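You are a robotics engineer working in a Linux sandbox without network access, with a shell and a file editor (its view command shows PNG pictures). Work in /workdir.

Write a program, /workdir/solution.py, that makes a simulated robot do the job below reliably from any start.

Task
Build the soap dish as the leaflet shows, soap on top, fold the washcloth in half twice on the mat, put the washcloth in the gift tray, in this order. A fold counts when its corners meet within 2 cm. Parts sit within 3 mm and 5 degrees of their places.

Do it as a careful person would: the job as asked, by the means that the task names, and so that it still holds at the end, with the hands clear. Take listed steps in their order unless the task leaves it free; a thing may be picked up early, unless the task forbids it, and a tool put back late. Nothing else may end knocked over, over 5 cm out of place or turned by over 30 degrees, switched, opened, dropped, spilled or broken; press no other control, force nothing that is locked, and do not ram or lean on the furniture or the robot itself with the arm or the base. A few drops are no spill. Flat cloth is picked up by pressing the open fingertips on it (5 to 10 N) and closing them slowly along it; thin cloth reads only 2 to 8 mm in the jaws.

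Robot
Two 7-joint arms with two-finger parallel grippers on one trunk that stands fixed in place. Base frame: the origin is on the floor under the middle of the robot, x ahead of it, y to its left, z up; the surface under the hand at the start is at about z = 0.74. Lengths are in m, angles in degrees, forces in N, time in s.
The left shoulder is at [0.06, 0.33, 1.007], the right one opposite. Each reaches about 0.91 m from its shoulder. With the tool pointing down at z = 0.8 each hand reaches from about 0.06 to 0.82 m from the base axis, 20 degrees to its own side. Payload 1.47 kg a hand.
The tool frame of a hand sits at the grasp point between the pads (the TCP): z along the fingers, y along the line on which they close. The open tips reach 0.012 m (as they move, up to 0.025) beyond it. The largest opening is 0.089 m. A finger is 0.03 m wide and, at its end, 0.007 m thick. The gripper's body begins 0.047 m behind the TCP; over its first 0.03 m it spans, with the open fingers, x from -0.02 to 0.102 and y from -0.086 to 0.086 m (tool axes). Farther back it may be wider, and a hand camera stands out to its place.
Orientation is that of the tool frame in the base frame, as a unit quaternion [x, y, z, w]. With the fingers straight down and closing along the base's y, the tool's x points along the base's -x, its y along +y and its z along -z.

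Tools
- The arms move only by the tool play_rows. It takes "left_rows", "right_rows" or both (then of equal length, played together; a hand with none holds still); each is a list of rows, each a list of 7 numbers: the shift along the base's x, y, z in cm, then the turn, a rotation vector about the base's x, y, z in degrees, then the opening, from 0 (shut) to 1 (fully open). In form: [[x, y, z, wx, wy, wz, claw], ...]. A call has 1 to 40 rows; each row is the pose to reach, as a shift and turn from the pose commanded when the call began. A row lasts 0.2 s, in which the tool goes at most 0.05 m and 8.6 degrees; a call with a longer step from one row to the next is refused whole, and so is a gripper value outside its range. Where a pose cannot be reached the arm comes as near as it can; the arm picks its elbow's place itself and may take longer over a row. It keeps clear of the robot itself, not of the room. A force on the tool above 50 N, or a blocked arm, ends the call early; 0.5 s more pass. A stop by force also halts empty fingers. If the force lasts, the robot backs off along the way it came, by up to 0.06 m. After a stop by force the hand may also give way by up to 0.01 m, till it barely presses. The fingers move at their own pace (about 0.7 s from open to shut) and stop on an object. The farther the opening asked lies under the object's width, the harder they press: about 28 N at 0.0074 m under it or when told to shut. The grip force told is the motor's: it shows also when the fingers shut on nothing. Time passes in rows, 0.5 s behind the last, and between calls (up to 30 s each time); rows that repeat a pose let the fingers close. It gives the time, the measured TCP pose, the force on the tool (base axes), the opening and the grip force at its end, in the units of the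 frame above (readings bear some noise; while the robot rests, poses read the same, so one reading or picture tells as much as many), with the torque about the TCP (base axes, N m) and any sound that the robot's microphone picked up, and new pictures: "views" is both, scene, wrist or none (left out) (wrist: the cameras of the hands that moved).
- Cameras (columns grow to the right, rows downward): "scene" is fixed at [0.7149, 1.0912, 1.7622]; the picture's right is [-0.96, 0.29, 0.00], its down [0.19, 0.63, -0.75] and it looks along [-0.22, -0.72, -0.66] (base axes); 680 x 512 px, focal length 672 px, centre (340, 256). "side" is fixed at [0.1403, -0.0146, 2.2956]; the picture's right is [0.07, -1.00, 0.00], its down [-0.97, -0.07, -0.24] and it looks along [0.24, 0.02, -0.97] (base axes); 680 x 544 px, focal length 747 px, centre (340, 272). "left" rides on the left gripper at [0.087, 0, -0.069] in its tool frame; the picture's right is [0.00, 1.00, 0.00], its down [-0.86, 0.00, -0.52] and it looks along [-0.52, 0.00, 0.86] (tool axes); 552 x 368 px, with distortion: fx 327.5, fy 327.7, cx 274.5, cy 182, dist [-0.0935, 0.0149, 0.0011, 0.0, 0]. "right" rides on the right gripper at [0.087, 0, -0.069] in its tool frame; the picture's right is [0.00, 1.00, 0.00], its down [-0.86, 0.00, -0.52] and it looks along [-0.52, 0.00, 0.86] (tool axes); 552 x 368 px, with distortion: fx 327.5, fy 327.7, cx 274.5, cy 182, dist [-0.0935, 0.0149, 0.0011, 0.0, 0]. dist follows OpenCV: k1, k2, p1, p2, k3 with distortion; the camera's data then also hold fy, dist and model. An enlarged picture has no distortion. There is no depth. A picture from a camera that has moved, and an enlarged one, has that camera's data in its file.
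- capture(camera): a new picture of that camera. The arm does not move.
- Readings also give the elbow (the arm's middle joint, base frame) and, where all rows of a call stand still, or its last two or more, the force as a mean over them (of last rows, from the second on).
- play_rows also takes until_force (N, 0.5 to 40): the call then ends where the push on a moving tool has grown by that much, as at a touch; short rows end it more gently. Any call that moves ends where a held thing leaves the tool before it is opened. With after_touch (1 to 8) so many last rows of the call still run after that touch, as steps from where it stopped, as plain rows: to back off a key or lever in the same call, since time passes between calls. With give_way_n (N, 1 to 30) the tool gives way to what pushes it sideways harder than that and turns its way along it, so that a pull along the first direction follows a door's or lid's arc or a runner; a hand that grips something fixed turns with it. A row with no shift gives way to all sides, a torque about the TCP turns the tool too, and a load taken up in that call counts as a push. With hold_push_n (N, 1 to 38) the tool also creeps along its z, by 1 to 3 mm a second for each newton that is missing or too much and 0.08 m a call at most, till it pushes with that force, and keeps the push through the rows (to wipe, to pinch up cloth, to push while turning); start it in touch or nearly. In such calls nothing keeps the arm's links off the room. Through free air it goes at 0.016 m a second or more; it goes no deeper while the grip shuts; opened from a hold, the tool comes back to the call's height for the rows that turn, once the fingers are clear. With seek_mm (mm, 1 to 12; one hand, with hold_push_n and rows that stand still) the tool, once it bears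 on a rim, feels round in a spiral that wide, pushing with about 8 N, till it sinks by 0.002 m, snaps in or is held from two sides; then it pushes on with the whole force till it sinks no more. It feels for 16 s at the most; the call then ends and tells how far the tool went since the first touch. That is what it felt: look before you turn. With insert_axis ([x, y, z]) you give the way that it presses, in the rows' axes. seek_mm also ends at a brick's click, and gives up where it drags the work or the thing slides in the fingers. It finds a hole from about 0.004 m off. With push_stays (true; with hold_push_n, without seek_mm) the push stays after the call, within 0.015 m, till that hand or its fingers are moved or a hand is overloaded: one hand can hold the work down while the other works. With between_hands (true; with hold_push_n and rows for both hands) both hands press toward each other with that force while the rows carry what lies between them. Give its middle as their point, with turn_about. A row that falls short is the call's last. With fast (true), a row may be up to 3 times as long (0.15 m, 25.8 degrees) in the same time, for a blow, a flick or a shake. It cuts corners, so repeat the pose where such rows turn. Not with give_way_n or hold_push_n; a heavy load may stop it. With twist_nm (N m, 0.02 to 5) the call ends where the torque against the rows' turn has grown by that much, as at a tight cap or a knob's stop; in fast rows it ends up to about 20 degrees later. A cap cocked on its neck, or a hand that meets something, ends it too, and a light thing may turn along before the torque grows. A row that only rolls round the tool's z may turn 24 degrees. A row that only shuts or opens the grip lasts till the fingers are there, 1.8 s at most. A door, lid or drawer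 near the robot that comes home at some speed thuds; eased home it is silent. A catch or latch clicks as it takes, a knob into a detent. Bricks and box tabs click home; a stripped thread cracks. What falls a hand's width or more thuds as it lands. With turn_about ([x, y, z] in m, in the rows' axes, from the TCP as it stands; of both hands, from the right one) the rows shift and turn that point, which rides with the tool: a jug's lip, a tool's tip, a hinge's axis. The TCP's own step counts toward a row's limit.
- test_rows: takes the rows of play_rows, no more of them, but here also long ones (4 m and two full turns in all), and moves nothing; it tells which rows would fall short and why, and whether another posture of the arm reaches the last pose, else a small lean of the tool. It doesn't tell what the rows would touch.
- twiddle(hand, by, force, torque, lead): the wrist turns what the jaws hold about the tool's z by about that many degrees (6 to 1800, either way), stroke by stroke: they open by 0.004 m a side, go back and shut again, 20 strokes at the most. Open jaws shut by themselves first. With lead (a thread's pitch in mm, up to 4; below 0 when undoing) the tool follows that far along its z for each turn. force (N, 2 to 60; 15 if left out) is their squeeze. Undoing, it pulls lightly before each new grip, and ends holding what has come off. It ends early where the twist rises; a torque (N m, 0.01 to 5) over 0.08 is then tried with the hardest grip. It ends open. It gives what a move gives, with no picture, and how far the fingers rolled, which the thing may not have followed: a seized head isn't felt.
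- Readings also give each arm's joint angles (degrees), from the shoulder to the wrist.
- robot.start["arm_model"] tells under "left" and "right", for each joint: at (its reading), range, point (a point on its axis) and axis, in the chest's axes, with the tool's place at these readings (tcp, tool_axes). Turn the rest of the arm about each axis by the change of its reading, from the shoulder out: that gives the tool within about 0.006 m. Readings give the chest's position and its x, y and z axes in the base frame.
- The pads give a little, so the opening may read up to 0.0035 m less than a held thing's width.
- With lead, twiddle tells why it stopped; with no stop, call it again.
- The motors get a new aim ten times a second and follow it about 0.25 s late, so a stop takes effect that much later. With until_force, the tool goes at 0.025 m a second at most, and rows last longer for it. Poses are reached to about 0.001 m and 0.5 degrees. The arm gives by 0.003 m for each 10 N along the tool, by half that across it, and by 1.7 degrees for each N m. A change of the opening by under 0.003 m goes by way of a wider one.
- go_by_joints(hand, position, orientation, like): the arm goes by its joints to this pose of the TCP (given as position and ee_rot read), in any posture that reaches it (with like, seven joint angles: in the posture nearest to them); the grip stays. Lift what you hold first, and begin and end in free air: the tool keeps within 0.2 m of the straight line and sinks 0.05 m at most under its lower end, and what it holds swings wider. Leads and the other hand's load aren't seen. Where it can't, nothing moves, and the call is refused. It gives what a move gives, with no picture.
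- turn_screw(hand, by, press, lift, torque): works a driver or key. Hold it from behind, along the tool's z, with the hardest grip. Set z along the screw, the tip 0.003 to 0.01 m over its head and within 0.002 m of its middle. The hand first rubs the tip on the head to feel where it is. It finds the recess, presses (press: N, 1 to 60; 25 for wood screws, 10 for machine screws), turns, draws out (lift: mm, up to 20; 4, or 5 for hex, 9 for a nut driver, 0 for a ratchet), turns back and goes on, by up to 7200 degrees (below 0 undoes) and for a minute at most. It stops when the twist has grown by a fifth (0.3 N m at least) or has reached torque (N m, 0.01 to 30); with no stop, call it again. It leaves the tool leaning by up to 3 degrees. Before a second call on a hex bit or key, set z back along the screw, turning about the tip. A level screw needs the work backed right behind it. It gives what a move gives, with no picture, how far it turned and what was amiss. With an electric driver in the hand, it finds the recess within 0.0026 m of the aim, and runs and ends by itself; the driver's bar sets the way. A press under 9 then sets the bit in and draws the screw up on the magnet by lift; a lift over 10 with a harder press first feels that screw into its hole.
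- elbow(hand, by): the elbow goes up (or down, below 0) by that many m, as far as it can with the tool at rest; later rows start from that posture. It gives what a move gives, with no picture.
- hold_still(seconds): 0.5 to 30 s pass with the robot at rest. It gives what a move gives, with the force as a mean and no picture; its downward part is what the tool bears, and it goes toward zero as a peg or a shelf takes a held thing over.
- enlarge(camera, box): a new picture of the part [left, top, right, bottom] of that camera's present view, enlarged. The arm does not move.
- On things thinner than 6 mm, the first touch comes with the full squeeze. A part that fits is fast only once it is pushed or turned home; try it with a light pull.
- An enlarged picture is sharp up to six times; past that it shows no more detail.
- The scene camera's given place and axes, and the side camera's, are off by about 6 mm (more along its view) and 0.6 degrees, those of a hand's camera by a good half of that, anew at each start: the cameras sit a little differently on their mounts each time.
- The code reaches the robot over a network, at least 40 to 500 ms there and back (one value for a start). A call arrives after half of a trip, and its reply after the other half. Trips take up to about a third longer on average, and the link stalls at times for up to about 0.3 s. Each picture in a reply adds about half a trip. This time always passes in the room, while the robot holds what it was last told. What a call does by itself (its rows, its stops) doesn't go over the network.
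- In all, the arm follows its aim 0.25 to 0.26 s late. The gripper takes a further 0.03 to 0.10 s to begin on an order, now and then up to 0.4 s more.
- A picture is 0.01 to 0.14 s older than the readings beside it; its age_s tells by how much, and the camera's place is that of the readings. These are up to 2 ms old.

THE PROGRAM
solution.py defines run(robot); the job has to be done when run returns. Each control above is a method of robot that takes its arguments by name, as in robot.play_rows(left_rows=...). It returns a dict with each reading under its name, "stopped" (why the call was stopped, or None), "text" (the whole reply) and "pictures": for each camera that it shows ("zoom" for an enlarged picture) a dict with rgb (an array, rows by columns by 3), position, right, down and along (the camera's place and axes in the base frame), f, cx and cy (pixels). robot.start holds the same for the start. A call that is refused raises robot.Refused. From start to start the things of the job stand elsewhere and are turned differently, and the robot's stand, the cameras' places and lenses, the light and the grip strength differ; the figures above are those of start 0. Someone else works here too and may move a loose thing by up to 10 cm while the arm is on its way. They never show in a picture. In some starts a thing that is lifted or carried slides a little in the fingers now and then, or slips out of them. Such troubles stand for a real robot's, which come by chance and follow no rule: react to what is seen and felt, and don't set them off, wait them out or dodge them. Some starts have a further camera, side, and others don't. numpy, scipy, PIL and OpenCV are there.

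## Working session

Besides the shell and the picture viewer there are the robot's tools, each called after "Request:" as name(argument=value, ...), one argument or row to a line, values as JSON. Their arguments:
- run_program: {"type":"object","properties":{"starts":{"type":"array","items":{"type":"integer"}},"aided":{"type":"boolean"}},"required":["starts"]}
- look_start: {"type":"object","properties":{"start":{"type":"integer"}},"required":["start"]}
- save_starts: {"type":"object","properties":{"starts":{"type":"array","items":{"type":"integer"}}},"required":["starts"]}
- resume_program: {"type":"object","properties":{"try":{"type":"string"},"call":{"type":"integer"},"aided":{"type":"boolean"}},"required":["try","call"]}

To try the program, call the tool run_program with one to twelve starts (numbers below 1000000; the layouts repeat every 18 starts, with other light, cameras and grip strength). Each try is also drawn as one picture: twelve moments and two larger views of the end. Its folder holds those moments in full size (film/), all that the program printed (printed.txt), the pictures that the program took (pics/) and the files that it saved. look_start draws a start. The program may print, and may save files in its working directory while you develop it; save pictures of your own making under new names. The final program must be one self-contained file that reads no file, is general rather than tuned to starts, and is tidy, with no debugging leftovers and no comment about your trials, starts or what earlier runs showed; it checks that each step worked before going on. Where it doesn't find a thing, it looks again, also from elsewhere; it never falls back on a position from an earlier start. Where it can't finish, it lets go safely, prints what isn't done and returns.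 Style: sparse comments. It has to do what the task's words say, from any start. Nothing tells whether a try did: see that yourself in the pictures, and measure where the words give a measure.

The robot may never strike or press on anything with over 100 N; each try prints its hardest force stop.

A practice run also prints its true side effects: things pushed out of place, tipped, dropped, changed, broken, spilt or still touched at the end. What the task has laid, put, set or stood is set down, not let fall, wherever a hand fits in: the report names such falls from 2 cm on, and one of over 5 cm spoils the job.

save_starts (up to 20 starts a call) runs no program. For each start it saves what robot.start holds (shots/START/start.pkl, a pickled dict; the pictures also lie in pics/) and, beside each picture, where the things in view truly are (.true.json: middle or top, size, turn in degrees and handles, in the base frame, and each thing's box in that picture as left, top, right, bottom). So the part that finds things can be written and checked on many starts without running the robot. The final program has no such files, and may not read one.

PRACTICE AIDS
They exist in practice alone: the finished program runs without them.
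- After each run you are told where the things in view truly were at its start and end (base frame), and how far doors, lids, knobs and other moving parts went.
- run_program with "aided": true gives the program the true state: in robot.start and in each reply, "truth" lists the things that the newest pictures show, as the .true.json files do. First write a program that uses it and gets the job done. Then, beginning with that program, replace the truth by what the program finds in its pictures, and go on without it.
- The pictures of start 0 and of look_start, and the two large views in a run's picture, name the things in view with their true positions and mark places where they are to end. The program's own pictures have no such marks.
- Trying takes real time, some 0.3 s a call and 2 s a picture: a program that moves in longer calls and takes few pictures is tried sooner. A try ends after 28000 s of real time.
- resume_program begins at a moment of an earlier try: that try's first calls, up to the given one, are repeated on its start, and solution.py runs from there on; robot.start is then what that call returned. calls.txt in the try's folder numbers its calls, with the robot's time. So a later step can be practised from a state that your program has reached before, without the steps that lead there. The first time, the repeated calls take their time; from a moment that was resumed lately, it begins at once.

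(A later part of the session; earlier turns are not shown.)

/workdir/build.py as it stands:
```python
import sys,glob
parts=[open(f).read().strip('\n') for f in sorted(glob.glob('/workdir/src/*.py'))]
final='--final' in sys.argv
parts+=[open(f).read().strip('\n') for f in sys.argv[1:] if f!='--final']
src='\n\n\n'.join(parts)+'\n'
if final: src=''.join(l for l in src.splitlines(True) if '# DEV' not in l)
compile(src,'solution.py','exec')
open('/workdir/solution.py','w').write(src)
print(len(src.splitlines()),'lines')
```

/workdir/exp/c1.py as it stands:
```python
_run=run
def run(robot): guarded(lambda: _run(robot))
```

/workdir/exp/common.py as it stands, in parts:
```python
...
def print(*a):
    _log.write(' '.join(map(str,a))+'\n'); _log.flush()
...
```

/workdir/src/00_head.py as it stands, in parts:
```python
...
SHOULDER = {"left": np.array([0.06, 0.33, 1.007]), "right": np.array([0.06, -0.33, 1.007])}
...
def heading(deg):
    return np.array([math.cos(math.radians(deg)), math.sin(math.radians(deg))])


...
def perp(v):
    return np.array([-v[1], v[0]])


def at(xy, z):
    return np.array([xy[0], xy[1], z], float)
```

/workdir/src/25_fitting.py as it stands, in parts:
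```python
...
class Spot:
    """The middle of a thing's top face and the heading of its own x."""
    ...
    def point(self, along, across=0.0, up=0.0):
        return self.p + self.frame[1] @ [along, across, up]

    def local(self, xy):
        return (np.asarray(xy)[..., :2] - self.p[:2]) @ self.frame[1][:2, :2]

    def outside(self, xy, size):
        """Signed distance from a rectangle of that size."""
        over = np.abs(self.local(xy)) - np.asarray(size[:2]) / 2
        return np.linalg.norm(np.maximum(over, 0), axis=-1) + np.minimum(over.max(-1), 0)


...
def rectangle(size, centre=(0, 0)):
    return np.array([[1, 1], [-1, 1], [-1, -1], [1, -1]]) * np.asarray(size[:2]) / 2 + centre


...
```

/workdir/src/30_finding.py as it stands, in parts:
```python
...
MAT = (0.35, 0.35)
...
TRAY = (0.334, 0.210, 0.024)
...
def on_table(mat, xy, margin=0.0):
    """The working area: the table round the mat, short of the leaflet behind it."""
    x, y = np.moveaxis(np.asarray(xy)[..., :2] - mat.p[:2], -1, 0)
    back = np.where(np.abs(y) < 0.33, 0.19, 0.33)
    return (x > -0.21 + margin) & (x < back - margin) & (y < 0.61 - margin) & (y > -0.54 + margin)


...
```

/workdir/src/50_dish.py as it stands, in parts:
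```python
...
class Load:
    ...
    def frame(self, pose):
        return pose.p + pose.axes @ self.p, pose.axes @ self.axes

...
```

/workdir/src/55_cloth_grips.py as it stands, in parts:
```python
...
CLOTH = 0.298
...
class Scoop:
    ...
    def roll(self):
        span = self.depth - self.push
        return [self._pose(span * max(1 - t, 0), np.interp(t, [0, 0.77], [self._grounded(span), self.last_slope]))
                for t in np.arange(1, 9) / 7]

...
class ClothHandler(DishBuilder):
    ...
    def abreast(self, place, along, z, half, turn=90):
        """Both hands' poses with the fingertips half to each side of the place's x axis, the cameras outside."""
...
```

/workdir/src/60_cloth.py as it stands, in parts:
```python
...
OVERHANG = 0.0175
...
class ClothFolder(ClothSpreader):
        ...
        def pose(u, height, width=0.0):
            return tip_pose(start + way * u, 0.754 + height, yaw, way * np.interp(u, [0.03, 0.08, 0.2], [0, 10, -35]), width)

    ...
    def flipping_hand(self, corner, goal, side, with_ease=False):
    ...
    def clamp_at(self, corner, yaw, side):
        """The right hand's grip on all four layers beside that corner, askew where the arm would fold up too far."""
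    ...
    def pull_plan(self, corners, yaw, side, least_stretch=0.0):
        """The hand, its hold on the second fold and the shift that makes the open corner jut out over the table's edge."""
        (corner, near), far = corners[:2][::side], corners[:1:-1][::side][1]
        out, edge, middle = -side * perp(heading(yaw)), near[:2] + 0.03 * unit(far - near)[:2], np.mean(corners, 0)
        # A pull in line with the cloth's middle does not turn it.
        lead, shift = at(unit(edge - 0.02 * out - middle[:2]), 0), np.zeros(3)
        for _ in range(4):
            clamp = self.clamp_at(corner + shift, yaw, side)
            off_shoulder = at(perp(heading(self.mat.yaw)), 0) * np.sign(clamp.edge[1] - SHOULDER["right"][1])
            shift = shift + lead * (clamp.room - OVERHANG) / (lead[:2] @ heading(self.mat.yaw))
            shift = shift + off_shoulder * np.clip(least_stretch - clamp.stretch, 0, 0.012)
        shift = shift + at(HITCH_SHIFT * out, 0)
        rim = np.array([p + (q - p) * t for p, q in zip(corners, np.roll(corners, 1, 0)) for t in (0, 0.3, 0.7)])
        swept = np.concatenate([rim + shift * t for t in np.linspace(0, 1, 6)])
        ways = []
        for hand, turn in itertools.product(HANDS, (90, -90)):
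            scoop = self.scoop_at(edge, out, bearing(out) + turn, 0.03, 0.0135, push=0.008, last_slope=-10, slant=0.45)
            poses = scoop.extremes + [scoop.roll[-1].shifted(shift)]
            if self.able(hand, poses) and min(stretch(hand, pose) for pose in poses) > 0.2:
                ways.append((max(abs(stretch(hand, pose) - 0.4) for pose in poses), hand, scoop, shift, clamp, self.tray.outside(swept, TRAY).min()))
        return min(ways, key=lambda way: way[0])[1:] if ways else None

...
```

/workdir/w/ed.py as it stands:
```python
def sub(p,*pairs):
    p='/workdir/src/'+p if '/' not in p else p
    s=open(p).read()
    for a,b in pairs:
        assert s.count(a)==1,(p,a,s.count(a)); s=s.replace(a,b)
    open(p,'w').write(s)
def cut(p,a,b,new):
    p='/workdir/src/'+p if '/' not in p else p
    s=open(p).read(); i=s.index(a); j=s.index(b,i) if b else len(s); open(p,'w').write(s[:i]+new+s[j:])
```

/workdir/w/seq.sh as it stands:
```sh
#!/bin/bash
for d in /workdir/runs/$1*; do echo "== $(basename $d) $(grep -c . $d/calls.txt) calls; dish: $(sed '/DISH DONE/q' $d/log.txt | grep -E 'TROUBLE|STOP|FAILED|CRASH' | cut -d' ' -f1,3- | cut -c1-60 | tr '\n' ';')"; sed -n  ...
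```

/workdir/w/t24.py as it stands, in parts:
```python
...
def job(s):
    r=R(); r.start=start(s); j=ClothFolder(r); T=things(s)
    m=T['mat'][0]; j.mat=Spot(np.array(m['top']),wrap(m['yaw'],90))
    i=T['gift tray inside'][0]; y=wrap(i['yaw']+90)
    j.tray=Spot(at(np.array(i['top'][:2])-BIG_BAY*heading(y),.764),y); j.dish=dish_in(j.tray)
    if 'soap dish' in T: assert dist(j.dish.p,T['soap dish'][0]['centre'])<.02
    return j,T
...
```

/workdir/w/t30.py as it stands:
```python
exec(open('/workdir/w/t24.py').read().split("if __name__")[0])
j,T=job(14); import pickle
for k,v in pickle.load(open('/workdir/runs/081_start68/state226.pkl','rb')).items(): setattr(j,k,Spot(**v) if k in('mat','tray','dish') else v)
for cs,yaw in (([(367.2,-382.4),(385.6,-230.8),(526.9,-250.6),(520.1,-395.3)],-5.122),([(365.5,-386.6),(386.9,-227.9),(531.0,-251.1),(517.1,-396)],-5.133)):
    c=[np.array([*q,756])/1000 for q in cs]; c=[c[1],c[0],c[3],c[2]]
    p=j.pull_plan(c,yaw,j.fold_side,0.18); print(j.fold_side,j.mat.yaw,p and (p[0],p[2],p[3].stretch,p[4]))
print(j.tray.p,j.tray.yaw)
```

```bash
cd /workdir; python3 - <<'E'
exec(open('w/ed.py').read())
cut('60_cloth.py',"        for _ in range(4):\n            clamp = self.clamp_at(corner + shift","        shift = shift + at(HITCH","""        for trial in range(6):
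            clamp = self.clamp_at(corner + shift, yaw, side)
            shift = shift + lead * (clamp.room - OVERHANG) / (lead[:2] @ heading(self.mat.yaw))
            if trial and clamp.stretch < least_stretch:
                shift = shift + at(0.009 * perp(heading(self.mat.yaw)), 0) * np.sign(clamp.edge[1] - SHOULDER["right"][1])
""".replace("trial","rounds"))
E
python3 w/t30.py
cat > w/t31.py <<'E'
exec(open('/workdir/w/t24.py').read().split("if __name__")[0])
j,T=job(12); self=j
print(j.mat.local(j.tray.p),j.tray.yaw,TRAY, [np.round(j.mat.local(j.tray.point(*q)),3) for q in rectangle(TRAY)])
cells = np.array(list(itertools.product(np.linspace(-1, 1, 7) * CLOTH / 4, np.linspace(-1, 1, 14) * CLOTH / 2, [0])))
ways=[]
for turn, x, y in itertools.product(range(-25, 11, 5), np.arange(-0.13, 0.14, 0.01), np.arange(-0.02, 0.35, 0.01)):
    place = Spot(self.mat.point(x, y), self.mat.yaw + turn)
    points = place.p + cells @ place.frame[1].T
    swept = np.r_[points, points - at(0.05 * heading(place.yaw), 0)]
    if self.tray.outside(swept, TRAY).min() > 0.015 and on_table(self.mat, points, 0.01).all():
        ways.append((self.mat.outside(place.point(0,-CLOTH/4), MAT),turn,x,y,place))
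side=-1
for o,turn,x,y,place in sorted(ways,key=lambda w:w[0])[:40]:
    hands = self.abreast(place, CLOTH / 4, 0.75, CLOTH / 2 - 0.02)
    st, goal = (place.point(0.006 - CLOTH / 4, end * (CLOTH / 2 + 0.004)) for end in (-side, side))
    quarter = [place.point(*xy) for xy in np.roll(rectangle((CLOTH / 2, CLOTH / 2), (0, side * CLOTH / 4)), -1, 0)]
    plan = self.pull_plan(quarter, place.yaw, side)
    print(round(o,3),turn,round(x,2),round(y,2),all(pose and not any(pose.lean) for pose in hands.values()),self.flipping_hand(st, goal, side, with_ease=True),plan and (round(plan[3].stretch,2),round(plan[4],3)))
E
python3 w/t31.py
```

```text
-1 0.2427252135900206 ('right', array([-0.0958747 ,  0.20710074,  0.        ]), 0.18549751350705596, np.float64(0.09015447515560905))
-1 0.2427252135900206 ('right', array([-0.09416471,  0.20775401,  0.        ]), 0.18200058546824047, np.float64(0.08938505270379489))
[ 0.42137008 -0.65818827  0.7646293 ] 273.32277223487165
[-0.01808517 -0.10272492] -122.0 (0.334, 0.21, 0.024) [array([-0.018, -0.3  ]), array([ 0.159, -0.017]), array([-0.019,  0.095]), array([-0.196, -0.189])]
-0.019 0 -0.12 0.23 True None (0.32, np.float64(0.016))
-0.019 -5 -0.11 0.23 True None (0.35, np.float64(0.015))
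-0.018 -10 -0.1 0.23 True None (0.39, np.float64(0.016))
-0.009 0 -0.12 0.24 True None (0.33, np.float64(0.021))
-0.009 -5 -0.11 0.24 True None (0.36, np.float64(0.021))
-0.008 -10 -0.1 0.24 True None (0.4, np.float64(0.021))
-0.007 -15 0.06 0.24 False None (0.78, np.float64(0.014))
-0.007 -15 0.08 0.24 False None (0.82, np.float64(0.024))
-0.005 -20 -0.07 0.24 True left (0.54, np.float64(0.017))
-0.005 -20 0.07 0.24 False None (0.93, np.float64(0.018))
-0.003 -25 -0.06 0.24 True left (0.64, np.float64(0.02))
0.001 0 -0.12 0.25 True None (0.34, np.float64(0.026))
0.001 0 -0.11 0.25 True None (0.35, np.float64(0.018))
0.001 -5 -0.11 0.25 True None (0.37, np.float64(0.026))
0.001 -5 -0.1 0.25 True None (0.39, np.float64(0.017))
0.001 -5 0.06 0.25 False None (0.62, np.float64(0.016))
0.001 -5 0.08 0.25 False None (0.64, np.float64(0.018))
0.001 -5 0.09 0.25 False None (0.66, np.float64(0.023))
0.001 5 -0.07 0.25 True None (0.37, np.float64(0.013))
0.002 -10 -0.1 0.25 True None (0.41, np.float64(0.026))
0.002 -10 -0.09 0.25 True None (0.43, np.float64(0.018))
0.002 -10 0.04 0.25 True None (0.66, np.float64(0.014))
0.002 -10 0.05 0.25 False None (0.67, np.float64(0.019))
0.002 -10 0.06 0.25 False None (0.69, np.float64(0.024))
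0.002 -10 0.07 0.25 False None (0.71, np.float64(0.024))
0.002 -10 0.08 0.25 False None (0.73, np.float64(0.022))
0.002 -10 0.09 0.25 False None (0.75, np.float64(0.024))
0.002 10 -0.1 0.25 True None (0.31, np.float64(0.028))
0.002 10 -0.09 0.25 True None (0.32, np.float64(0.021))
0.002 10 -0.08 0.25 True None (0.33, np.float64(0.015))
0.002 10 -0.06 0.25 True None (0.35, np.float64(0.019))
0.003 -15 -0.08 0.25 True left (0.48, np.float64(0.02))
0.003 -15 0.03 0.25 True None (0.72, np.float64(0.024))
0.003 -15 0.04 0.25 False None (0.74, np.float64(0.021))
0.003 -15 0.05 0.25 False None (0.77, np.float64(0.019))
0.003 -15 0.06 0.25 False None (0.79, np.float64(0.022))
0.003 -15 0.07 0.25 False None (0.81, np.float64(0.028))
0.003 -15 0.08 0.25 False None (0.83, np.float64(0.033))
0.005 -20 -0.07 0.25 True left (0.55, np.float64(0.022))
0.005 -20 0.03 0.25 False None (0.83, np.float64(0.018))
```

```bash
cd /workdir; sed -i 's/for rounds in range(6)/for passes in range(6)/; s/if rounds and clamp/if passes and clamp/' src/60_cloth.py; python3 build.py --final; python3 w/undef.py; grep -n -E "note\(|dev_|DEV" solution.py; cp solution.py w/final_1250.py; python3 build.py exp/dev.py exp/c1.py; python3 w/undef.py
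```

```text
2112 lines
undefined {}
self attrs set()
unused [] []
2239 lines
undefined {}
self attrs set()
unused ['load_state', 'save_state', 'variant'] ['T0']
```

Request:
run_program(
  starts=[120,114,112,121,122,108,109,115,118,113,124,116],
  aided=true,
)

```text
start 120: the program ran to its end; ended at 1176 s after 516 calls; force stops 0; side effects: none; picture: runs/082_start120/film.png
truly, at the start (base frame, m): slat middle [0.458, 0.237, 0.748], turned -93.0 degrees; slat middle [0.447, 0.186, 0.748], turned 74.0 degrees; slat middle [0.556, 0.331, 0.748], turned -92.0 degrees; slat middle [0.524, 0.069, 0.748], turned 115.0 degrees; slat middle [0.573, -0.027, 0.75], turned 102.0 degrees; slat middle [0.431, -0.01, 0.748], turned 139.0 degrees; orange soap middle [0.56, -0.347, 0.759], turned -40.0 degrees; washcloth middle [0.68, 0.16, 0.759], its own corners [[0.695, 0.163, 0.743], [0.751, 0.06, 0.743], [0.546, 0.182, 0.743], [0.703, 0.31, 0.744]], 39% lying open; mat top [0.612, -0.19, 0.742], turned 90.0 degrees; gift tray inside top [0.56, -0.347, 0.746], turned 148.0 degrees; gift tray middle [0.594, -0.293, 0.754], turned -32.0 degrees; soap dish middle [0.648, -0.207, 0.754], turned -32.0 degrees
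truly, at the end (base frame, m): slat middle [0.621, -0.196, 0.763], turned 147.0 degrees; slat middle [0.642, -0.21, 0.763], turned -33.0 degrees; slat middle [0.599, -0.181, 0.763], turned 147.0 degrees; slat middle [0.664, -0.224, 0.763], turned 147.0 degrees; slat middle [0.707, -0.252, 0.763], turned 147.0 degrees; slat middle [0.686, -0.238, 0.763], turned 147.0 degrees; orange soap middle [0.653, -0.216, 0.785], turned -33.0 degrees; washcloth middle [0.559, -0.355, 0.762], its own corners [[0.482, -0.371, 0.749], [0.47, -0.399, 0.749], [0.462, -0.391, 0.763], [0.465, -0.379, 0.777]], 25% lying open; mat top [0.612, -0.19, 0.742], turned 90.0 degrees; gift tray inside top [0.56, -0.347, 0.746], turned 147.0 degrees; brown soap bar middle [0.23, -0.919, 1.139], turned 89.0 degrees; brown soap bar middle [0.166, -0.909, 1.139], turned 93.0 degrees
All done.

start 114: the program ran to its end; ended at 532 s after 245 calls; force stops 0; side effects: none; picture: runs/082_start114/film.png
truly, at the start (base frame, m): slat middle [0.538, 0.344, 0.748], turned -164.0 degrees; slat middle [0.428, 0.063, 0.748], turned 175.0 degrees; slat middle [0.618, -0.005, 0.75], turned -109.0 degrees; slat middle [0.483, -0.023, 0.75], turned -170.0 degrees; slat middle [0.657, -0.093, 0.75], turned 134.0 degrees; slat middle [0.547, 0.083, 0.75], turned 105.0 degrees; orange soap middle [0.671, -0.35, 0.758], turned 64.0 degrees; washcloth middle [0.635, 0.31, 0.76], its own corners [[0.646, 0.307, 0.743], [0.68, 0.198, 0.746], [0.568, 0.382, 0.743], [0.721, 0.432, 0.744]], 37% lying open; mat top [0.612, -0.09, 0.742], turned 90.0 degrees; gift tray inside top [0.671, -0.35, 0.745], turned -108.0 degrees; soap dish middle [0.514, -0.298, 0.754], turned 72.0 degrees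; gift tray middle [0.61, -0.33, 0.753], turned 72.0 degrees
truly, at the end (base frame, m): slat middle [0.528, -0.249, 0.764], turned 73.0 degrees; slat middle [0.513, -0.298, 0.763], turned 73.0 degrees; slat middle [0.505, -0.323, 0.763], turned -107.0 degrees; slat middle [0.497, -0.347, 0.763], turned 73.0 degrees; slat middle [0.489, -0.372, 0.762], turned 73.0 degrees; slat middle [0.521, -0.273, 0.763], turned 73.0 degrees; orange soap middle [0.51, -0.309, 0.785], turned 72.0 degrees; washcloth middle [0.677, -0.345, 0.758], its own corners [[0.616, -0.271, 0.769], [0.611, -0.26, 0.757], [0.617, -0.26, 0.752], [0.63, -0.266, 0.749]], 26% lying open; mat top [0.612, -0.09, 0.742], turned 90.0 degrees; gift tray inside top [0.671, -0.35, 0.745], turned -108.0 degrees; soap dish middle [0.509, -0.31, 0.754], turned 73.0 degrees; gift tray middle [0.61, -0.33, 0.753], turned 72.0 degrees
All done.

start 112: the program ran to its end; ended at 1037 s after 425 calls; force stops 0; side effects: none; picture: runs/082_start112/film.png
truly, at the start (base frame, m): slat middle [0.553, 0.496, 0.748], turned 40.0 degrees; slat middle [0.441, 0.139, 0.75], turned -25.0 degrees; slat middle [0.474, 0.274, 0.748], turned 64.0 degrees; slat middle [0.612, 0.173, 0.75], turned -104.0 degrees; slat middle [0.469, 0.007, 0.75], turned 129.0 degrees; slat middle [0.464, 0.436, 0.748], turned -29.0 degrees; orange soap middle [0.52, -0.305, 0.758], turned -142.0 degrees; washcloth middle [0.608, 0.37, 0.759], its own corners [[0.618, 0.374, 0.743], [0.663, 0.256, 0.743], [0.494, 0.413, 0.743], [0.653, 0.512, 0.744]], 37% lying open; mat top [0.562, 0.01, 0.742], turned 90.0 degrees; gift tray inside top [0.52, -0.305, 0.745], turned 46.0 degrees; gift tray middle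 [0.566, -0.35, 0.753], turned -134.0 degrees; soap dish middle [0.638, -0.421, 0.752], turned -134.0 degrees
truly, at the end (base frame, m): slat middle [0.68, -0.382, 0.762], turned -135.0 degrees; slat middle [0.626, -0.438, 0.762], turned -135.0 degrees; slat middle [0.644, -0.42, 0.762], turned -135.0 degrees; slat middle [0.608, -0.457, 0.762], turned 46.0 degrees; slat middle [0.589, -0.475, 0.762], turned 45.0 degrees; slat middle [0.663, -0.402, 0.762], turned 45.0 degrees; orange soap middle [0.637, -0.43, 0.783], turned -135.0 degrees; washcloth middle [0.518, -0.298, 0.758], its own corners [[0.421, -0.308, 0.753], [0.412, -0.32, 0.76], [0.418, -0.312, 0.766], [0.426, -0.303, 0.749]], 27% lying open; mat top [0.562, 0.01, 0.742], turned 90.0 degrees; gift tray inside top [0.52, -0.306, 0.745], turned 46.0 degrees; gift tray middle [0.566, -0.351, 0.753], turned -134.0 degrees; soap dish middle [0.635, -0.429, 0.752], turned -135.0 degrees; brown soap bar middle [0.18, -0.719, 1.139], turned 89.0 degrees; brown soap bar middle [0.116, -0.709, 1.139], turned 93.0 degrees
All done.

start 121: the program ran to its end; ended at 750 s after 349 calls; force stops 0; side effects: none; picture: runs/082_start121/film.png
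truly, at the start (base frame, m): slat middle [0.374, 0.263, 0.748], turned 137.0 degrees; slat middle [0.509, -0.058, 0.75], turned -22.0 degrees; slat middle [0.449, 0.158, 0.748], turned -155.0 degrees; slat middle [0.493, 0.459, 0.748], turned -68.0 degrees; slat middle [0.344, 0.163, 0.748], turned 38.0 degrees; slat middle [0.408, -0.131, 0.75], turned -163.0 degrees; orange soap middle [0.516, -0.415, 0.757], turned 156.0 degrees; washcloth middle [0.556, 0.247, 0.76], its own corners [[0.563, 0.243, 0.743], [0.61, 0.142, 0.743], [0.457, 0.269, 0.743], [0.599, 0.388, 0.744]], 32% lying open; mat top [0.512, -0.09, 0.742], turned 90.0 degrees; gift tray inside top [0.516, -0.415, 0.744], turned -16.0 degrees; gift tray middle [0.499, -0.477, 0.752], turned 164.0 degrees; leaflet middle [0.817, -0.121, 0.873], turned -97.0 degrees
truly, at the end (base frame, m): slat middle [0.438, -0.566, 0.761], turned -16.0 degrees; slat middle [0.513, -0.587, 0.761], turned -16.0 degrees; slat middle [0.488, -0.58, 0.761], turned 164.0 degrees; slat middle [0.413, -0.558, 0.761], turned 164.0 degrees; slat middle [0.463, -0.573, 0.761], turned -16.0 degrees; slat middle [0.538, -0.594, 0.761], turned 164.0 degrees; orange soap middle [0.477, -0.577, 0.783], turned 164.0 degrees; washcloth middle [0.512, -0.415, 0.758], its own corners [[0.432, -0.471, 0.747], [0.431, -0.479, 0.755], [0.432, -0.48, 0.76], [0.436, -0.468, 0.77]], 26% lying open; mat top [0.512, -0.09, 0.742], turned 90.0 degrees; gift tray inside top [0.517, -0.415, 0.744], turned -16.0 degrees; soap dish middle [0.476, -0.576, 0.752], turned 164.0 degrees; gift tray middle [0.499, -0.477, 0.752], turned 164.0 degrees; brown soap bar middle [0.13, -0.819, 1.139], turned 89.0 degrees
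All done.

start 122: the program ran to its end; ended at 575 s after 246 calls; force stops 0; side effects: none; picture: runs/082_start122/film.png
truly, at the start (base frame, m): slat middle [0.428, 0.034, 0.748], turned 19.0 degrees; slat middle [0.404, 0.186, 0.748], turned 148.0 degrees; slat middle [0.597, -0.317, 0.75], turned 1.0 degrees; slat middle [0.324, -0.222, 0.75], turned -11.0 degrees; slat middle [0.46, -0.049, 0.748], turned 99.0 degrees; slat middle [0.354, -0.309, 0.75], turned -107.0 degrees; orange soap middle [0.428, -0.718, 0.757], turned -5.0 degrees; washcloth middle [0.601, 0.023, 0.759], its own corners [[0.616, 0.023, 0.743], [0.67, -0.079, 0.743], [0.486, 0.044, 0.743], [0.611, 0.181, 0.744]], 37% lying open; mat top [0.512, -0.29, 0.742], turned 90.0 degrees; gift tray inside top [0.428, -0.718, 0.744], turned -177.0 degrees; soap dish middle [0.418, -0.553, 0.752], turned 3.0 degrees; gift tray middle [0.424, -0.654, 0.752], turned 3.0 degrees
truly, at the end (base frame, m): slat middle [0.389, -0.558, 0.761], turned 4.0 degrees; slat middle [0.363, -0.559, 0.761], turned 4.0 degrees; slat middle [0.467, -0.552, 0.761], turned 4.0 degrees; slat middle [0.441, -0.554, 0.761], turned 4.0 degrees; slat middle [0.415, -0.556, 0.761], turned 4.0 degrees; slat middle [0.493, -0.55, 0.761], turned -176.0 degrees; orange soap middle [0.43, -0.554, 0.783], turned 4.0 degrees; washcloth middle [0.426, -0.718, 0.76], its own corners [[0.35, -0.665, 0.747], [0.344, -0.659, 0.753], [0.34, -0.657, 0.759], [0.355, -0.656, 0.766]], 24% lying open; mat top [0.512, -0.29, 0.742], turned 90.0 degrees; gift tray inside top [0.429, -0.718, 0.744], turned -177.0 degrees; gift tray middle [0.425, -0.654, 0.752], turned 3.0 degrees; soap dish middle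 [0.429, -0.555, 0.752], turned 4.0 degrees
All done.

start 108: the program ran to its end; ended at 906 s after 431 calls; force stops 0; side effects: none; picture: runs/082_start108/film.png
truly, at the start (base frame, m): slat middle [0.403, 0.363, 0.748], turned 105.0 degrees; slat middle [0.499, 0.493, 0.748], turned -110.0 degrees; slat middle [0.47, 0.079, 0.75], turned -99.0 degrees; slat middle [0.611, -0.007, 0.75], turned 156.0 degrees; slat middle [0.536, -0.074, 0.75], turned 140.0 degrees; slat middle [0.431, 0.251, 0.748], turned -61.0 degrees; orange soap middle [0.611, -0.426, 0.757], turned 67.0 degrees; washcloth middle [0.668, 0.293, 0.759], its own corners [[0.671, 0.287, 0.743], [0.7, 0.17, 0.743], [0.569, 0.339, 0.743], [0.737, 0.418, 0.744]], 34% lying open; mat top [0.562, -0.04, 0.742], turned 90.0 degrees; gift tray inside top [0.611, -0.426, 0.744], turned -105.0 degrees; soap dish middle [0.452, -0.382, 0.752], turned 75.0 degrees; gift tray middle [0.549, -0.409, 0.752], turned 75.0 degrees
truly, at the end (base frame, m): slat middle [0.461, -0.358, 0.761], turned -105.0 degrees; slat middle [0.468, -0.334, 0.761], turned 75.0 degrees; slat middle [0.448, -0.409, 0.761], turned -105.0 degrees; slat middle [0.441, -0.435, 0.761], turned 75.0 degrees; slat middle [0.434, -0.46, 0.761], turned 75.0 degrees; slat middle [0.454, -0.384, 0.761], turned -105.0 degrees; orange soap middle [0.452, -0.396, 0.783], turned 75.0 degrees; washcloth middle [0.597, -0.427, 0.756], its own corners [[0.513, -0.472, 0.769], [0.511, -0.486, 0.758], [0.51, -0.485, 0.752], [0.515, -0.476, 0.747]], 26% lying open; mat top [0.562, -0.04, 0.742], turned 90.0 degrees; gift tray inside top [0.611, -0.426, 0.744], turned -105.0 degrees; soap dish middle [0.451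, -0.396, 0.752], turned 75.0 degrees; gift tray middle [0.55, -0.409, 0.752], turned 75.0 degrees
All done.

start 109: the program ran to its end; ended at 284 s after 161 calls; force stops 0; side effects: none; picture: runs/082_start109/film.png
truly, at the start (base frame, m): slat middle [0.539, 0.262, 0.748], turned 18.0 degrees; slat middle [0.441, 0.154, 0.75], turned 7.0 degrees; slat middle [0.478, 0.267, 0.748], turned 157.0 degrees; slat middle [0.709, 0.022, 0.75], turned 77.0 degrees; slat middle [0.565, -0.041, 0.75], turned -79.0 degrees; slat middle [0.555, 0.137, 0.75], turned 116.0 degrees; orange soap middle [0.67, -0.265, 0.759], turned 124.0 degrees; washcloth middle [0.705, 0.302, 0.761], its own corners [[0.713, 0.301, 0.743], [0.746, 0.19, 0.745], [0.62, 0.371, 0.743], [0.782, 0.431, 0.744]], 35% lying open; mat top [0.612, -0.04, 0.742], turned 90.0 degrees; gift tray inside top [0.67, -0.265, 0.746], turned -48.0 degrees; gift tray middle [0.622, -0.308, 0.753], turned 132.0 degrees; soap dish middle [0.547, -0.375, 0.753], turned 132.0 degrees
truly, at the end (base frame, m): slat middle [0.539, 0.262, 0.748], turned 18.0 degrees; slat middle [0.441, 0.154, 0.75], turned 7.0 degrees; slat middle [0.478, 0.267, 0.748], turned 157.0 degrees; slat middle [0.529, -0.232, 0.747], turned -90.0 degrees; slat middle [0.589, -0.424, 0.762], turned -48.0 degrees; slat middle [0.555, 0.137, 0.75], turned 116.0 degrees; orange soap middle [0.67, -0.265, 0.759], turned 124.0 degrees; washcloth middle [0.705, 0.302, 0.761], its own corners [[0.713, 0.301, 0.743], [0.746, 0.19, 0.745], [0.62, 0.371, 0.743], [0.782, 0.431, 0.744]], 35% lying open; mat top [0.612, -0.04, 0.742], turned 90.0 degrees; gift tray inside top [0.67, -0.265, 0.746], turned -48.0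 degrees; soap dish middle [0.546, -0.375, 0.753], turned 132.0 degrees; brown soap bar middle [0.23, -0.769, 1.139], turned 89.0 degrees; gift tray middle [0.622, -0.308, 0.753], turned 132.0 degrees; brown soap bar middle [0.166, -0.759, 1.139], turned 93.0 degrees; brown soap bar middle [0.102, -0.773, 1.139], turned 90.0 degrees
Stopped, as something is in the fingers' way. Not done: building the soap dish; folding the washcloth and laying it in the tray; the last check of the dish.

start 115: the program ran to its end; ended at 1 s after 1 calls; force stops 0; side effects: none; picture: runs/082_start115/film.png
truly, at the start (base frame, m): slat middle [0.396, 0.01, 0.75], turned -87.0 degrees; slat middle [0.424, 0.045, 0.75], turned 81.0 degrees; slat middle [0.489, 0.108, 0.748], turned 72.0 degrees; slat middle [0.452, -0.141, 0.75], turned 162.0 degrees; slat middle [0.597, -0.057, 0.75], turned -14.0 degrees; slat middle [0.508, -0.175, 0.75], turned 177.0 degrees; orange soap middle [0.475, -0.371, 0.758], turned -102.0 degrees; washcloth middle [0.594, 0.227, 0.758], its own corners [[0.607, 0.231, 0.743], [0.669, 0.124, 0.743], [0.475, 0.243, 0.743], [0.611, 0.381, 0.745]], 38% lying open; mat top [0.562, -0.14, 0.742], turned 90.0 degrees; gift tray inside top [0.475, -0.371, 0.745], turned 86.0 degrees; gift tray middle [0.539, -0.375, 0.753], turned -94.0 degrees; soap dish middle [0.64, -0.382, 0.753], turned -94.0 degrees; leaflet middle [0.898, -0.139, 0.873], turned -81.0 degrees
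truly, at the end (base frame, m): slat middle [0.396, 0.01, 0.75], turned -87.0 degrees; slat middle [0.424, 0.045, 0.75], turned 81.0 degrees; slat middle [0.489, 0.108, 0.748], turned 72.0 degrees; slat middle [0.452, -0.141, 0.75], turned 162.0 degrees; slat middle [0.597, -0.057, 0.75], turned -14.0 degrees; slat middle [0.508, -0.175, 0.75], turned 177.0 degrees; orange soap middle [0.475, -0.371, 0.758], turned -102.0 degrees; washcloth middle [0.594, 0.227, 0.758], its own corners [[0.607, 0.231, 0.743], [0.669, 0.124, 0.743], [0.475, 0.243, 0.743], [0.611, 0.381, 0.745]], 38% lying open; mat top [0.562, -0.14, 0.742], turned 90.0 degrees; gift tray inside top [0.475, -0.371, 0.745], turned 86.0 degrees; gift tray middle [0.539, -0.375, 0.753], turned -94.0 degrees; soap dish middle [0.64, -0.382, 0.753], turned -94.0 degrees; leaflet middle [0.898, -0.139, 0.873], turned -81.0 degrees

start 118: the program ran to its end; ended at 596 s after 295 calls; force stops 0; side effects: none; picture: runs/082_start118/film.png
truly, at the start (base frame, m): slat middle [0.474, 0.169, 0.75], turned 157.0 degrees; slat middle [0.361, 0.42, 0.748], turned -118.0 degrees; slat middle [0.356, 0.04, 0.75], turned -129.0 degrees; slat middle [0.442, 0.315, 0.748], turned 150.0 degrees; slat middle [0.439, -0.054, 0.75], turned 153.0 degrees; slat middle [0.341, -0.027, 0.75], turned -91.0 degrees; orange soap middle [0.568, -0.337, 0.757], turned 90.0 degrees; washcloth middle [0.618, 0.362, 0.76], its own corners [[0.627, 0.359, 0.743], [0.664, 0.248, 0.743], [0.509, 0.415, 0.743], [0.665, 0.503, 0.744]], 35% lying open; mat top [0.512, 0.01, 0.742], turned 90.0 degrees; gift tray inside top [0.568, -0.337, 0.744], turned -82.0 degrees; gift tray middle [0.504, -0.346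, 0.752], turned 98.0 degrees; soap dish middle [0.404, -0.359, 0.752], turned 98.0 degrees
truly, at the end (base frame, m): slat middle [0.406, -0.356, 0.761], turned 98.0 degrees; slat middle [0.398, -0.304, 0.761], turned 98.0 degrees; slat middle [0.412, -0.407, 0.761], turned 98.0 degrees; slat middle [0.402, -0.33, 0.761], turned -82.0 degrees; slat middle [0.416, -0.433, 0.761], turned 98.0 degrees; slat middle [0.408, -0.381, 0.761], turned -82.0 degrees; orange soap middle [0.407, -0.369, 0.783], turned 98.0 degrees; washcloth middle [0.565, -0.324, 0.758], its own corners [[0.473, -0.274, 0.76], [0.484, -0.272, 0.771], [0.488, -0.274, 0.747], [0.474, -0.272, 0.755]], 26% lying open; mat top [0.512, 0.01, 0.742], turned 90.0 degrees; gift tray inside top [0.568, -0.337, 0.744], turned -82.0 degrees; soap dish middle [0.407, -0.368, 0.752], turned 98.0 degrees; gift tray middle [0.504, -0.346, 0.752], turned 98.0 degrees
All done.

start 113: the program ran to its end; ended at 867 s after 392 calls; force stops 0; side effects: none; picture: runs/082_start113/film.png
truly, at the start (base frame, m): slat middle [0.549, 0.333, 0.748], turned -30.0 degrees; slat middle [0.603, 0.409, 0.748], turned 98.0 degrees; slat middle [0.59, 0.093, 0.75], turned 67.0 degrees; slat middle [0.697, 0.184, 0.748], turned -82.0 degrees; slat middle [0.7, 0.006, 0.75], turned -164.0 degrees; slat middle [0.589, -0.109, 0.75], turned 158.0 degrees; orange soap middle [0.666, -0.334, 0.758], turned -161.0 degrees; washcloth middle [0.805, 0.324, 0.757], its own corners [[0.824, 0.32, 0.743], [0.865, 0.211, 0.743], [0.677, 0.343, 0.743], [0.857, 0.486, 0.744]], 42% lying open; mat top [0.712, -0.04, 0.742], turned 90.0 degrees; gift tray inside top [0.666, -0.334, 0.745], turned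 27.0 degrees
truly, at the end (base frame, m): slat middle [0.712, -0.499, 0.762], turned -153.0 degrees; slat middle [0.689, -0.51, 0.762], turned 27.0 degrees; slat middle [0.757, -0.474, 0.762], turned 27.0 degrees; slat middle [0.735, -0.486, 0.762], turned -153.0 degrees; slat middle [0.781, -0.462, 0.762], turned -153.0 degrees; slat middle [0.804, -0.451, 0.762], turned 27.0 degrees; orange soap middle [0.746, -0.481, 0.783], turned -153.0 degrees; washcloth middle [0.664, -0.335, 0.759], its own corners [[0.638, -0.428, 0.748], [0.647, -0.437, 0.751], [0.651, -0.44, 0.761], [0.644, -0.43, 0.772]], 26% lying open; mat top [0.712, -0.04, 0.742], turned 90.0 degrees; gift tray inside top [0.666, -0.334, 0.745], turned 27.0 degrees; brown soap bar middle [0.33, -0.768, 1.139], turned 89.0 degrees; brown soap bar middle [0.266, -0.759, 1.139], turned 93.0 degrees; brown soap bar middle [0.202, -0.772, 1.139], turned 90.0 degrees; gift tray middle [0.696, -0.391, 0.753], turned -153.0 degrees; soap dish middle [0.746, -0.48, 0.752], turned -153.0 degrees
All done.

start 124: the program ran to its end; ended at 1233 s after 534 calls; force stops 0; side effects: none; picture: runs/082_start124/film.png
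truly, at the start (base frame, m): slat middle [0.397, 0.236, 0.748], turned -103.0 degrees; slat middle [0.436, 0.374, 0.748], turned -56.0 degrees; slat middle [0.628, -0.056, 0.75], turned 140.0 degrees; slat middle [0.522, 0.101, 0.748], turned 100.0 degrees; slat middle [0.361, 0.116, 0.748], turned 124.0 degrees; slat middle [0.464, 0.013, 0.75], turned -34.0 degrees; orange soap middle [0.52, -0.397, 0.758], turned 0.0 degrees; washcloth middle [0.556, 0.247, 0.76], its own corners [[0.563, 0.243, 0.743], [0.61, 0.142, 0.743], [0.457, 0.269, 0.743], [0.599, 0.388, 0.744]], 32% lying open; mat top [0.512, -0.09, 0.742], turned 90.0 degrees; gift tray inside top [0.52, -0.397, 0.745], turned -172.0 degrees; soap dish middle [0.497, -0.234, 0.754], turned 8.0 degrees; gift tray middle [0.511, -0.334, 0.753], turned 8.0 degrees
truly, at the end (base frame, m): slat middle [0.458, -0.242, 0.764], turned -173.0 degrees; slat middle [0.432, -0.245, 0.764], turned -173.0 degrees; slat middle [0.535, -0.232, 0.764], turned -173.0 degrees; slat middle [0.51, -0.235, 0.764], turned 7.0 degrees; slat middle [0.484, -0.238, 0.764], turned 7.0 degrees; slat middle [0.561, -0.228, 0.764], turned 7.0 degrees; orange soap middle [0.498, -0.237, 0.785], turned 7.0 degrees; washcloth middle [0.524, -0.394, 0.757], its own corners [[0.437, -0.347, 0.772], [0.444, -0.341, 0.748], [0.438, -0.345, 0.753], [0.428, -0.348, 0.76]], 27% lying open; mat top [0.512, -0.09, 0.742], turned 90.0 degrees; gift tray inside top [0.52, -0.397, 0.745], turned -172.0 degrees; gift tray middle [0.511, -0.334, 0.753], turned 8.0 degrees; soap dish middle [0.497, -0.237, 0.754], turned 7.0 degrees
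All done.

start 116: the program ran to its end; ended at 1433 s after 644 calls; force stops 0; side effects: none; picture: runs/082_start116/film.png
truly, at the start (base frame, m): slat middle [0.38, 0.064, 0.75], turned 48.0 degrees; slat middle [0.432, 0.218, 0.748], turned -141.0 degrees; slat middle [0.419, -0.098, 0.75], turned 96.0 degrees; slat middle [0.402, 0.439, 0.748], turned 94.0 degrees; slat middle [0.592, 0.0, 0.75], turned -85.0 degrees; slat middle [0.395, 0.137, 0.75], turned 78.0 degrees; orange soap middle [0.542, -0.467, 0.757], turned 25.0 degrees; washcloth middle [0.58, 0.342, 0.76], its own corners [[0.583, 0.341, 0.743], [0.632, 0.234, 0.743], [0.465, 0.377, 0.743], [0.625, 0.48, 0.744]], 34% lying open; mat top [0.512, -0.04, 0.742], turned 90.0 degrees; gift tray inside top [0.542, -0.467, 0.744], turned -147.0 degrees; soap dish middle [0.452, -0.328, 0.752], turned 33.0 degrees; gift tray middle [0.507, -0.413, 0.752], turned 33.0 degrees
truly, at the end (base frame, m): slat middle [0.434, -0.341, 0.761], turned 33.0 degrees; slat middle [0.478, -0.313, 0.761], turned -147.0 degrees; slat middle [0.39, -0.369, 0.761], turned 33.0 degrees; slat middle [0.499, -0.299, 0.761], turned 33.0 degrees; slat middle [0.412, -0.355, 0.761], turned -147.0 degrees; slat middle [0.455, -0.326, 0.761], turned 33.0 degrees; orange soap middle [0.444, -0.334, 0.783], turned 33.0 degrees; washcloth middle [0.532, -0.452, 0.758], its own corners [[0.427, -0.457, 0.751], [0.429, -0.456, 0.758], [0.437, -0.447, 0.767], [0.44, -0.446, 0.747]], 26% lying open; mat top [0.512, -0.04, 0.742], turned 90.0 degrees; gift tray inside top [0.541, -0.466, 0.744], turned -147.0 degrees; soap dish middle [0.444, -0.334, 0.752], turned 33.0 degrees; gift tray middle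 [0.507, -0.412, 0.752], turned 33.0 degrees
All done.
```

```bash
cd /workdir; tail -30 runs/082_start115/log.txt | cut -c1-250; bash w/seq.sh 082 | cut -c1-900
```

```text
#1 t1 elbow left 17.88 [58.4 -18 -31 122.6 -9.5 73.2 -148.7]
#1 t1 CRASH Traceback (most recent call last):
  File "solution.py", line 2218, in guarded
    try: f()
         ~^^
  File "solution.py", line 2239, in <lambda>
    def run(robot): guarded(lambda: _run(robot))
                                    ~~~~^^^^^^^
  File "solution.py", line 2151, in run
    steps[0][1]()
    ~~~~~~~~~~~^^
  File "solution.py", line 1470, in build_dish
    views = self.locate_mat()
  File "solution.py", line 897, in locate_mat
    reply = self.travel({h: replace(pose, width=MAX_OPEN) for h, pose in poses.items()}, views="wrist")
  File "solution.py", line 840, in travel
    return self.travel_all(goals, **options)
           ~~~~~~~~~~~~~~~^^^^^^^^^^^^^^^^^^
  File "solution.py", line 847, in travel_all
    self.change_posture(hand, self.parking(hand))
                              ~~~~~~~~~~~~^^^^^^
  File "solution.py", line 832, in parking
    aside = 0.54 if hand == "left" else 0.42 - self.mat.p[1]
                                               ^^^^^^^^^^
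AttributeError: 'NoneType' object has no attribute 'p'

== 082_start108 431 calls; dish: #31 TROUBLE a slat does not sit in its pocket;#86 TROUBLE a slat is not where it was;#144 STOP stopped in row 17 (left hand): the held thing left;#144 TROUBLE a part slipped out of the fingers;
|0.33 [#240 STOP stopped in row 6 (left hand): the held thing ] |0.75 pair [#255 STOP stopped in row 6 (left hand): the held thing ] t0.143 |1.01 S0T |0.50 S1T |0.26 S2T:17 pull |0.25 S2T:21 [#309 REOPEN 2 the washcloth's corners do not meet] pair t0.069 |0.43 pair [#334 STOP stopped in row 6 (right hand): the held thing] t0.149 |0.59 pair [#350 STOP stopped in row 6 (right hand): the held thing] t0.145 |1.01 S0T |0.5 S1T |0.25 S2T:11 pull |0.24 S2T:15 |0.25 S2T:14 #426 t899 ALL DONE 
== 082_start109 161 calls; dish: #50 STOP stopped in row 13 (right hand): the held thing left;#50 TROUBLE a part slipped out of the fingers;#65 TROUBLE something is in the fingers' way;#77 TROUBLE something is in the fingers' way;#89 TROUBLE something is in the fingers' way;#103 TROUBLE something is in the fingers' way;#115 TROUBLE something is in the fingers' way;#128 TROUBLE something is in the fingers' way;#140 TROUBLE something is in the fingers' way;#152 TROUBLE something is in the fingers' way;#156 FAILED something is in the fingers' way;

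== 082_start112 425 calls; dish: #164 TROUBLE a slat does not go into its pocket;
|0.36 |0.77 pair t0.126 |0.98 S0T |0.50 S1T |0.26 S2T:23 [#268 REOPEN 2 the washcloth's corners do not meet] |0.29 |0.29 pair t0.148 [#303 STOP stopped in row 26 (right hand): the held thin] SLIP |0.61 pair NOPINCH |0.61 |0.38 pair t0.139 |1.00 S0T |0.50 S1T |0.25 S2T:19 pull posture |0.25 S2T:18 |0.26 S2T:22 #420 t1029 ALL DONE 
== 082_start113 392 calls; dish: 
|0.40 |0.5 pair t0.135 |0.95 S0T |0.48 S1T |0.24 S2T:12 [#248 REOPEN 2 the washcloth's corners do not meet] |0.41 pair t0.148 |0.44 |0.50 pair t0.147 |0.83 pair t0.137 |0.98 S0T |0.48 S1T |0.24 S2T:12 pull |0.24 S2T:15 |0.25 S2T:18 #387 t860 ALL DONE 
== 082_start114 245 calls; dish: 
|0.39 |0.55 pair t0.119 |0.97 S0T |0.49 S1T |0.25 S2T:15 pull |0.24 S2T:16 |0.25 S2T:20 #240 t525 ALL DONE 
== 082_start115 1 calls; dish: #1 CRASH Traceback (most recent call last):;

== 082_start116 644 calls; dish: 
|0.33 |0.74 pair [#148 STOP stopped in row 3 (right hand): the held thing] SLIP |0.78 pair [#161 STOP stopped in row 3 (left hand): the held thing ] SLIP |0.81 |0.36 |0.45 pair t0.135 |0.98 S0T |0.49 S1T |0.24 S2T:17 pull posture |0.25 S2T:24 [#264 REOPEN 2 the washcloth's corners do not meet] |0.39 pair t0.147 |0.44 pair t0.104 t0.112 t0.117 posture |0.66 |0.33 pair t0.147 [#349 STOP stopped in row 22 (left hand): the held thing] SLIP posture |0.39 |0.32 pair MISS |0.31 pair t0.115 |0.73 pair t0.144 |0.98 S0T |0.48 S1T |0.24 S2T:17 pull posture |0.24 S2T:19 |0.25 S2T:22 [#484 REOPEN 2 the folded washcloth cannot be got to the t] |0.27 pair t0.148 |0.50 |0.54 pair [#548 STOP stopped in row 4 (right hand): the held thing] t0.126 posture |0.8 pair [#568 STOP stopped in row 6 (left hand): the held thing ] t0.146 |0.99 S0T |0.48 S1T |0.24 S2T:18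 pull posture |0.24 S2T:19 |0.24 S2T:17 #638 t1
== 082_start118 295 calls; dish: 
|0.34 pair NOTWHERE |0.34 |0.30 pair MISS |0.30 pair t0.110 |0.62 pair t0.138 |1.00 S0T |0.5 S1T |0.25 S2T:9 pull posture |0.24 S2T:11 pull |0.23 S2T:14 |0.25 S2T:15 #290 t590 ALL DONE 
== 082_start120 516 calls; dish: 
|0.37 pair MISS |0.37 |0.66 posture |0.63 pair t0.122 |0.97 S0T |0.50 S1T ONE |0.49 S1T |0.25 S2T:12 pull |0.24 S2T:16 pull |0.24 S2T:19 pull posture |0.24 S2T:23 [#280 REOPEN 2 the washcloth's corners do not meet] |0.43 posture |0.36 |0.35 |0.31 |0.38 |0.39 |0.47 pair MISS |0.47 |0.46 pair t0.148 SLIP |0.63 pair t0.104 |0.94 pair t0.146 |0.99 S0T |0.50 S1T ONE |0.49 S1T |0.25 S2T:16 pull |0.25 S2T:25 |0.24 S2T:30 #511 t1169 ALL DONE 
== 082_start121 349 calls; dish: 
|0.31 [#149 STOP stopped in row 6 (left hand): the held thing ] |0.71 pair t0.119 |0.97 S0T |0.49 S1T [#182 REOPEN 1 the washcloth's corners do not meet] pair t0.121 |0.98 S0T |0.49 S1T |0.25 S2T:18 [#229 REOPEN 2 the washcloth's corners do not meet] |0.42 pair t0.151 |0.45 pair t0.134 |0.92 S0T posture [#289 STOP stopped in row 2 (right hand): the held thing] |0.46 S1T |0.25 S2T:13 pull |0.23 S2T:14 |0.24 S2T:13 #344 t744 ALL DONE 
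== 082_start122 246 calls; dish: 
|0.36 pair t0.149 |0.63 pair t0.138 |1.00 S0T |0.5 S1T ONE |0.49 S1T |0.25 S2T:14 pull posture |0.25 S2T:16 |0.24 S2T:15 posture #241 t568 ALL DONE 
== 082_start124 534 calls; dish: #22 TROUBLE the grip missed;
|0.31 |0.65 pair t0.147 |0.99 S0T |0.5 S1T ONE |0.49 S1T ONE |0.49 S1T [#228 STOP stopped in row 11 (right hand): the held thin] ONE |0.48 S1F [#237 REOPEN 1 the washcloth does not have its due shape] pair t0.112 |0.97 S0T |0.50 S1T ONE |0.49 S1T |0.24 S2T:10 [#301 REOPEN 2 the washcloth's corners do not meet] |0.35 pair t0.143 |0.98 S0T |0.5 S1T ONE |0.49 S1T ONE |0.49 S1T ONE |0.48 S1T ONE |0.48 S1T ONE |0.48 S1T ONE |0.48 S1T [#441 STOP stopped in row 11 (right hand): the held thin] ONE |0.48 S1F [#450 REOPEN 1 the washcloth does not have its due shape] pair t0.113 |1 S0T |0.50 S1T |0.25 S2T:14 pull |0.25 S2T:13 |0.25 S2T:17 #529 t1225 ALL DONE 
```

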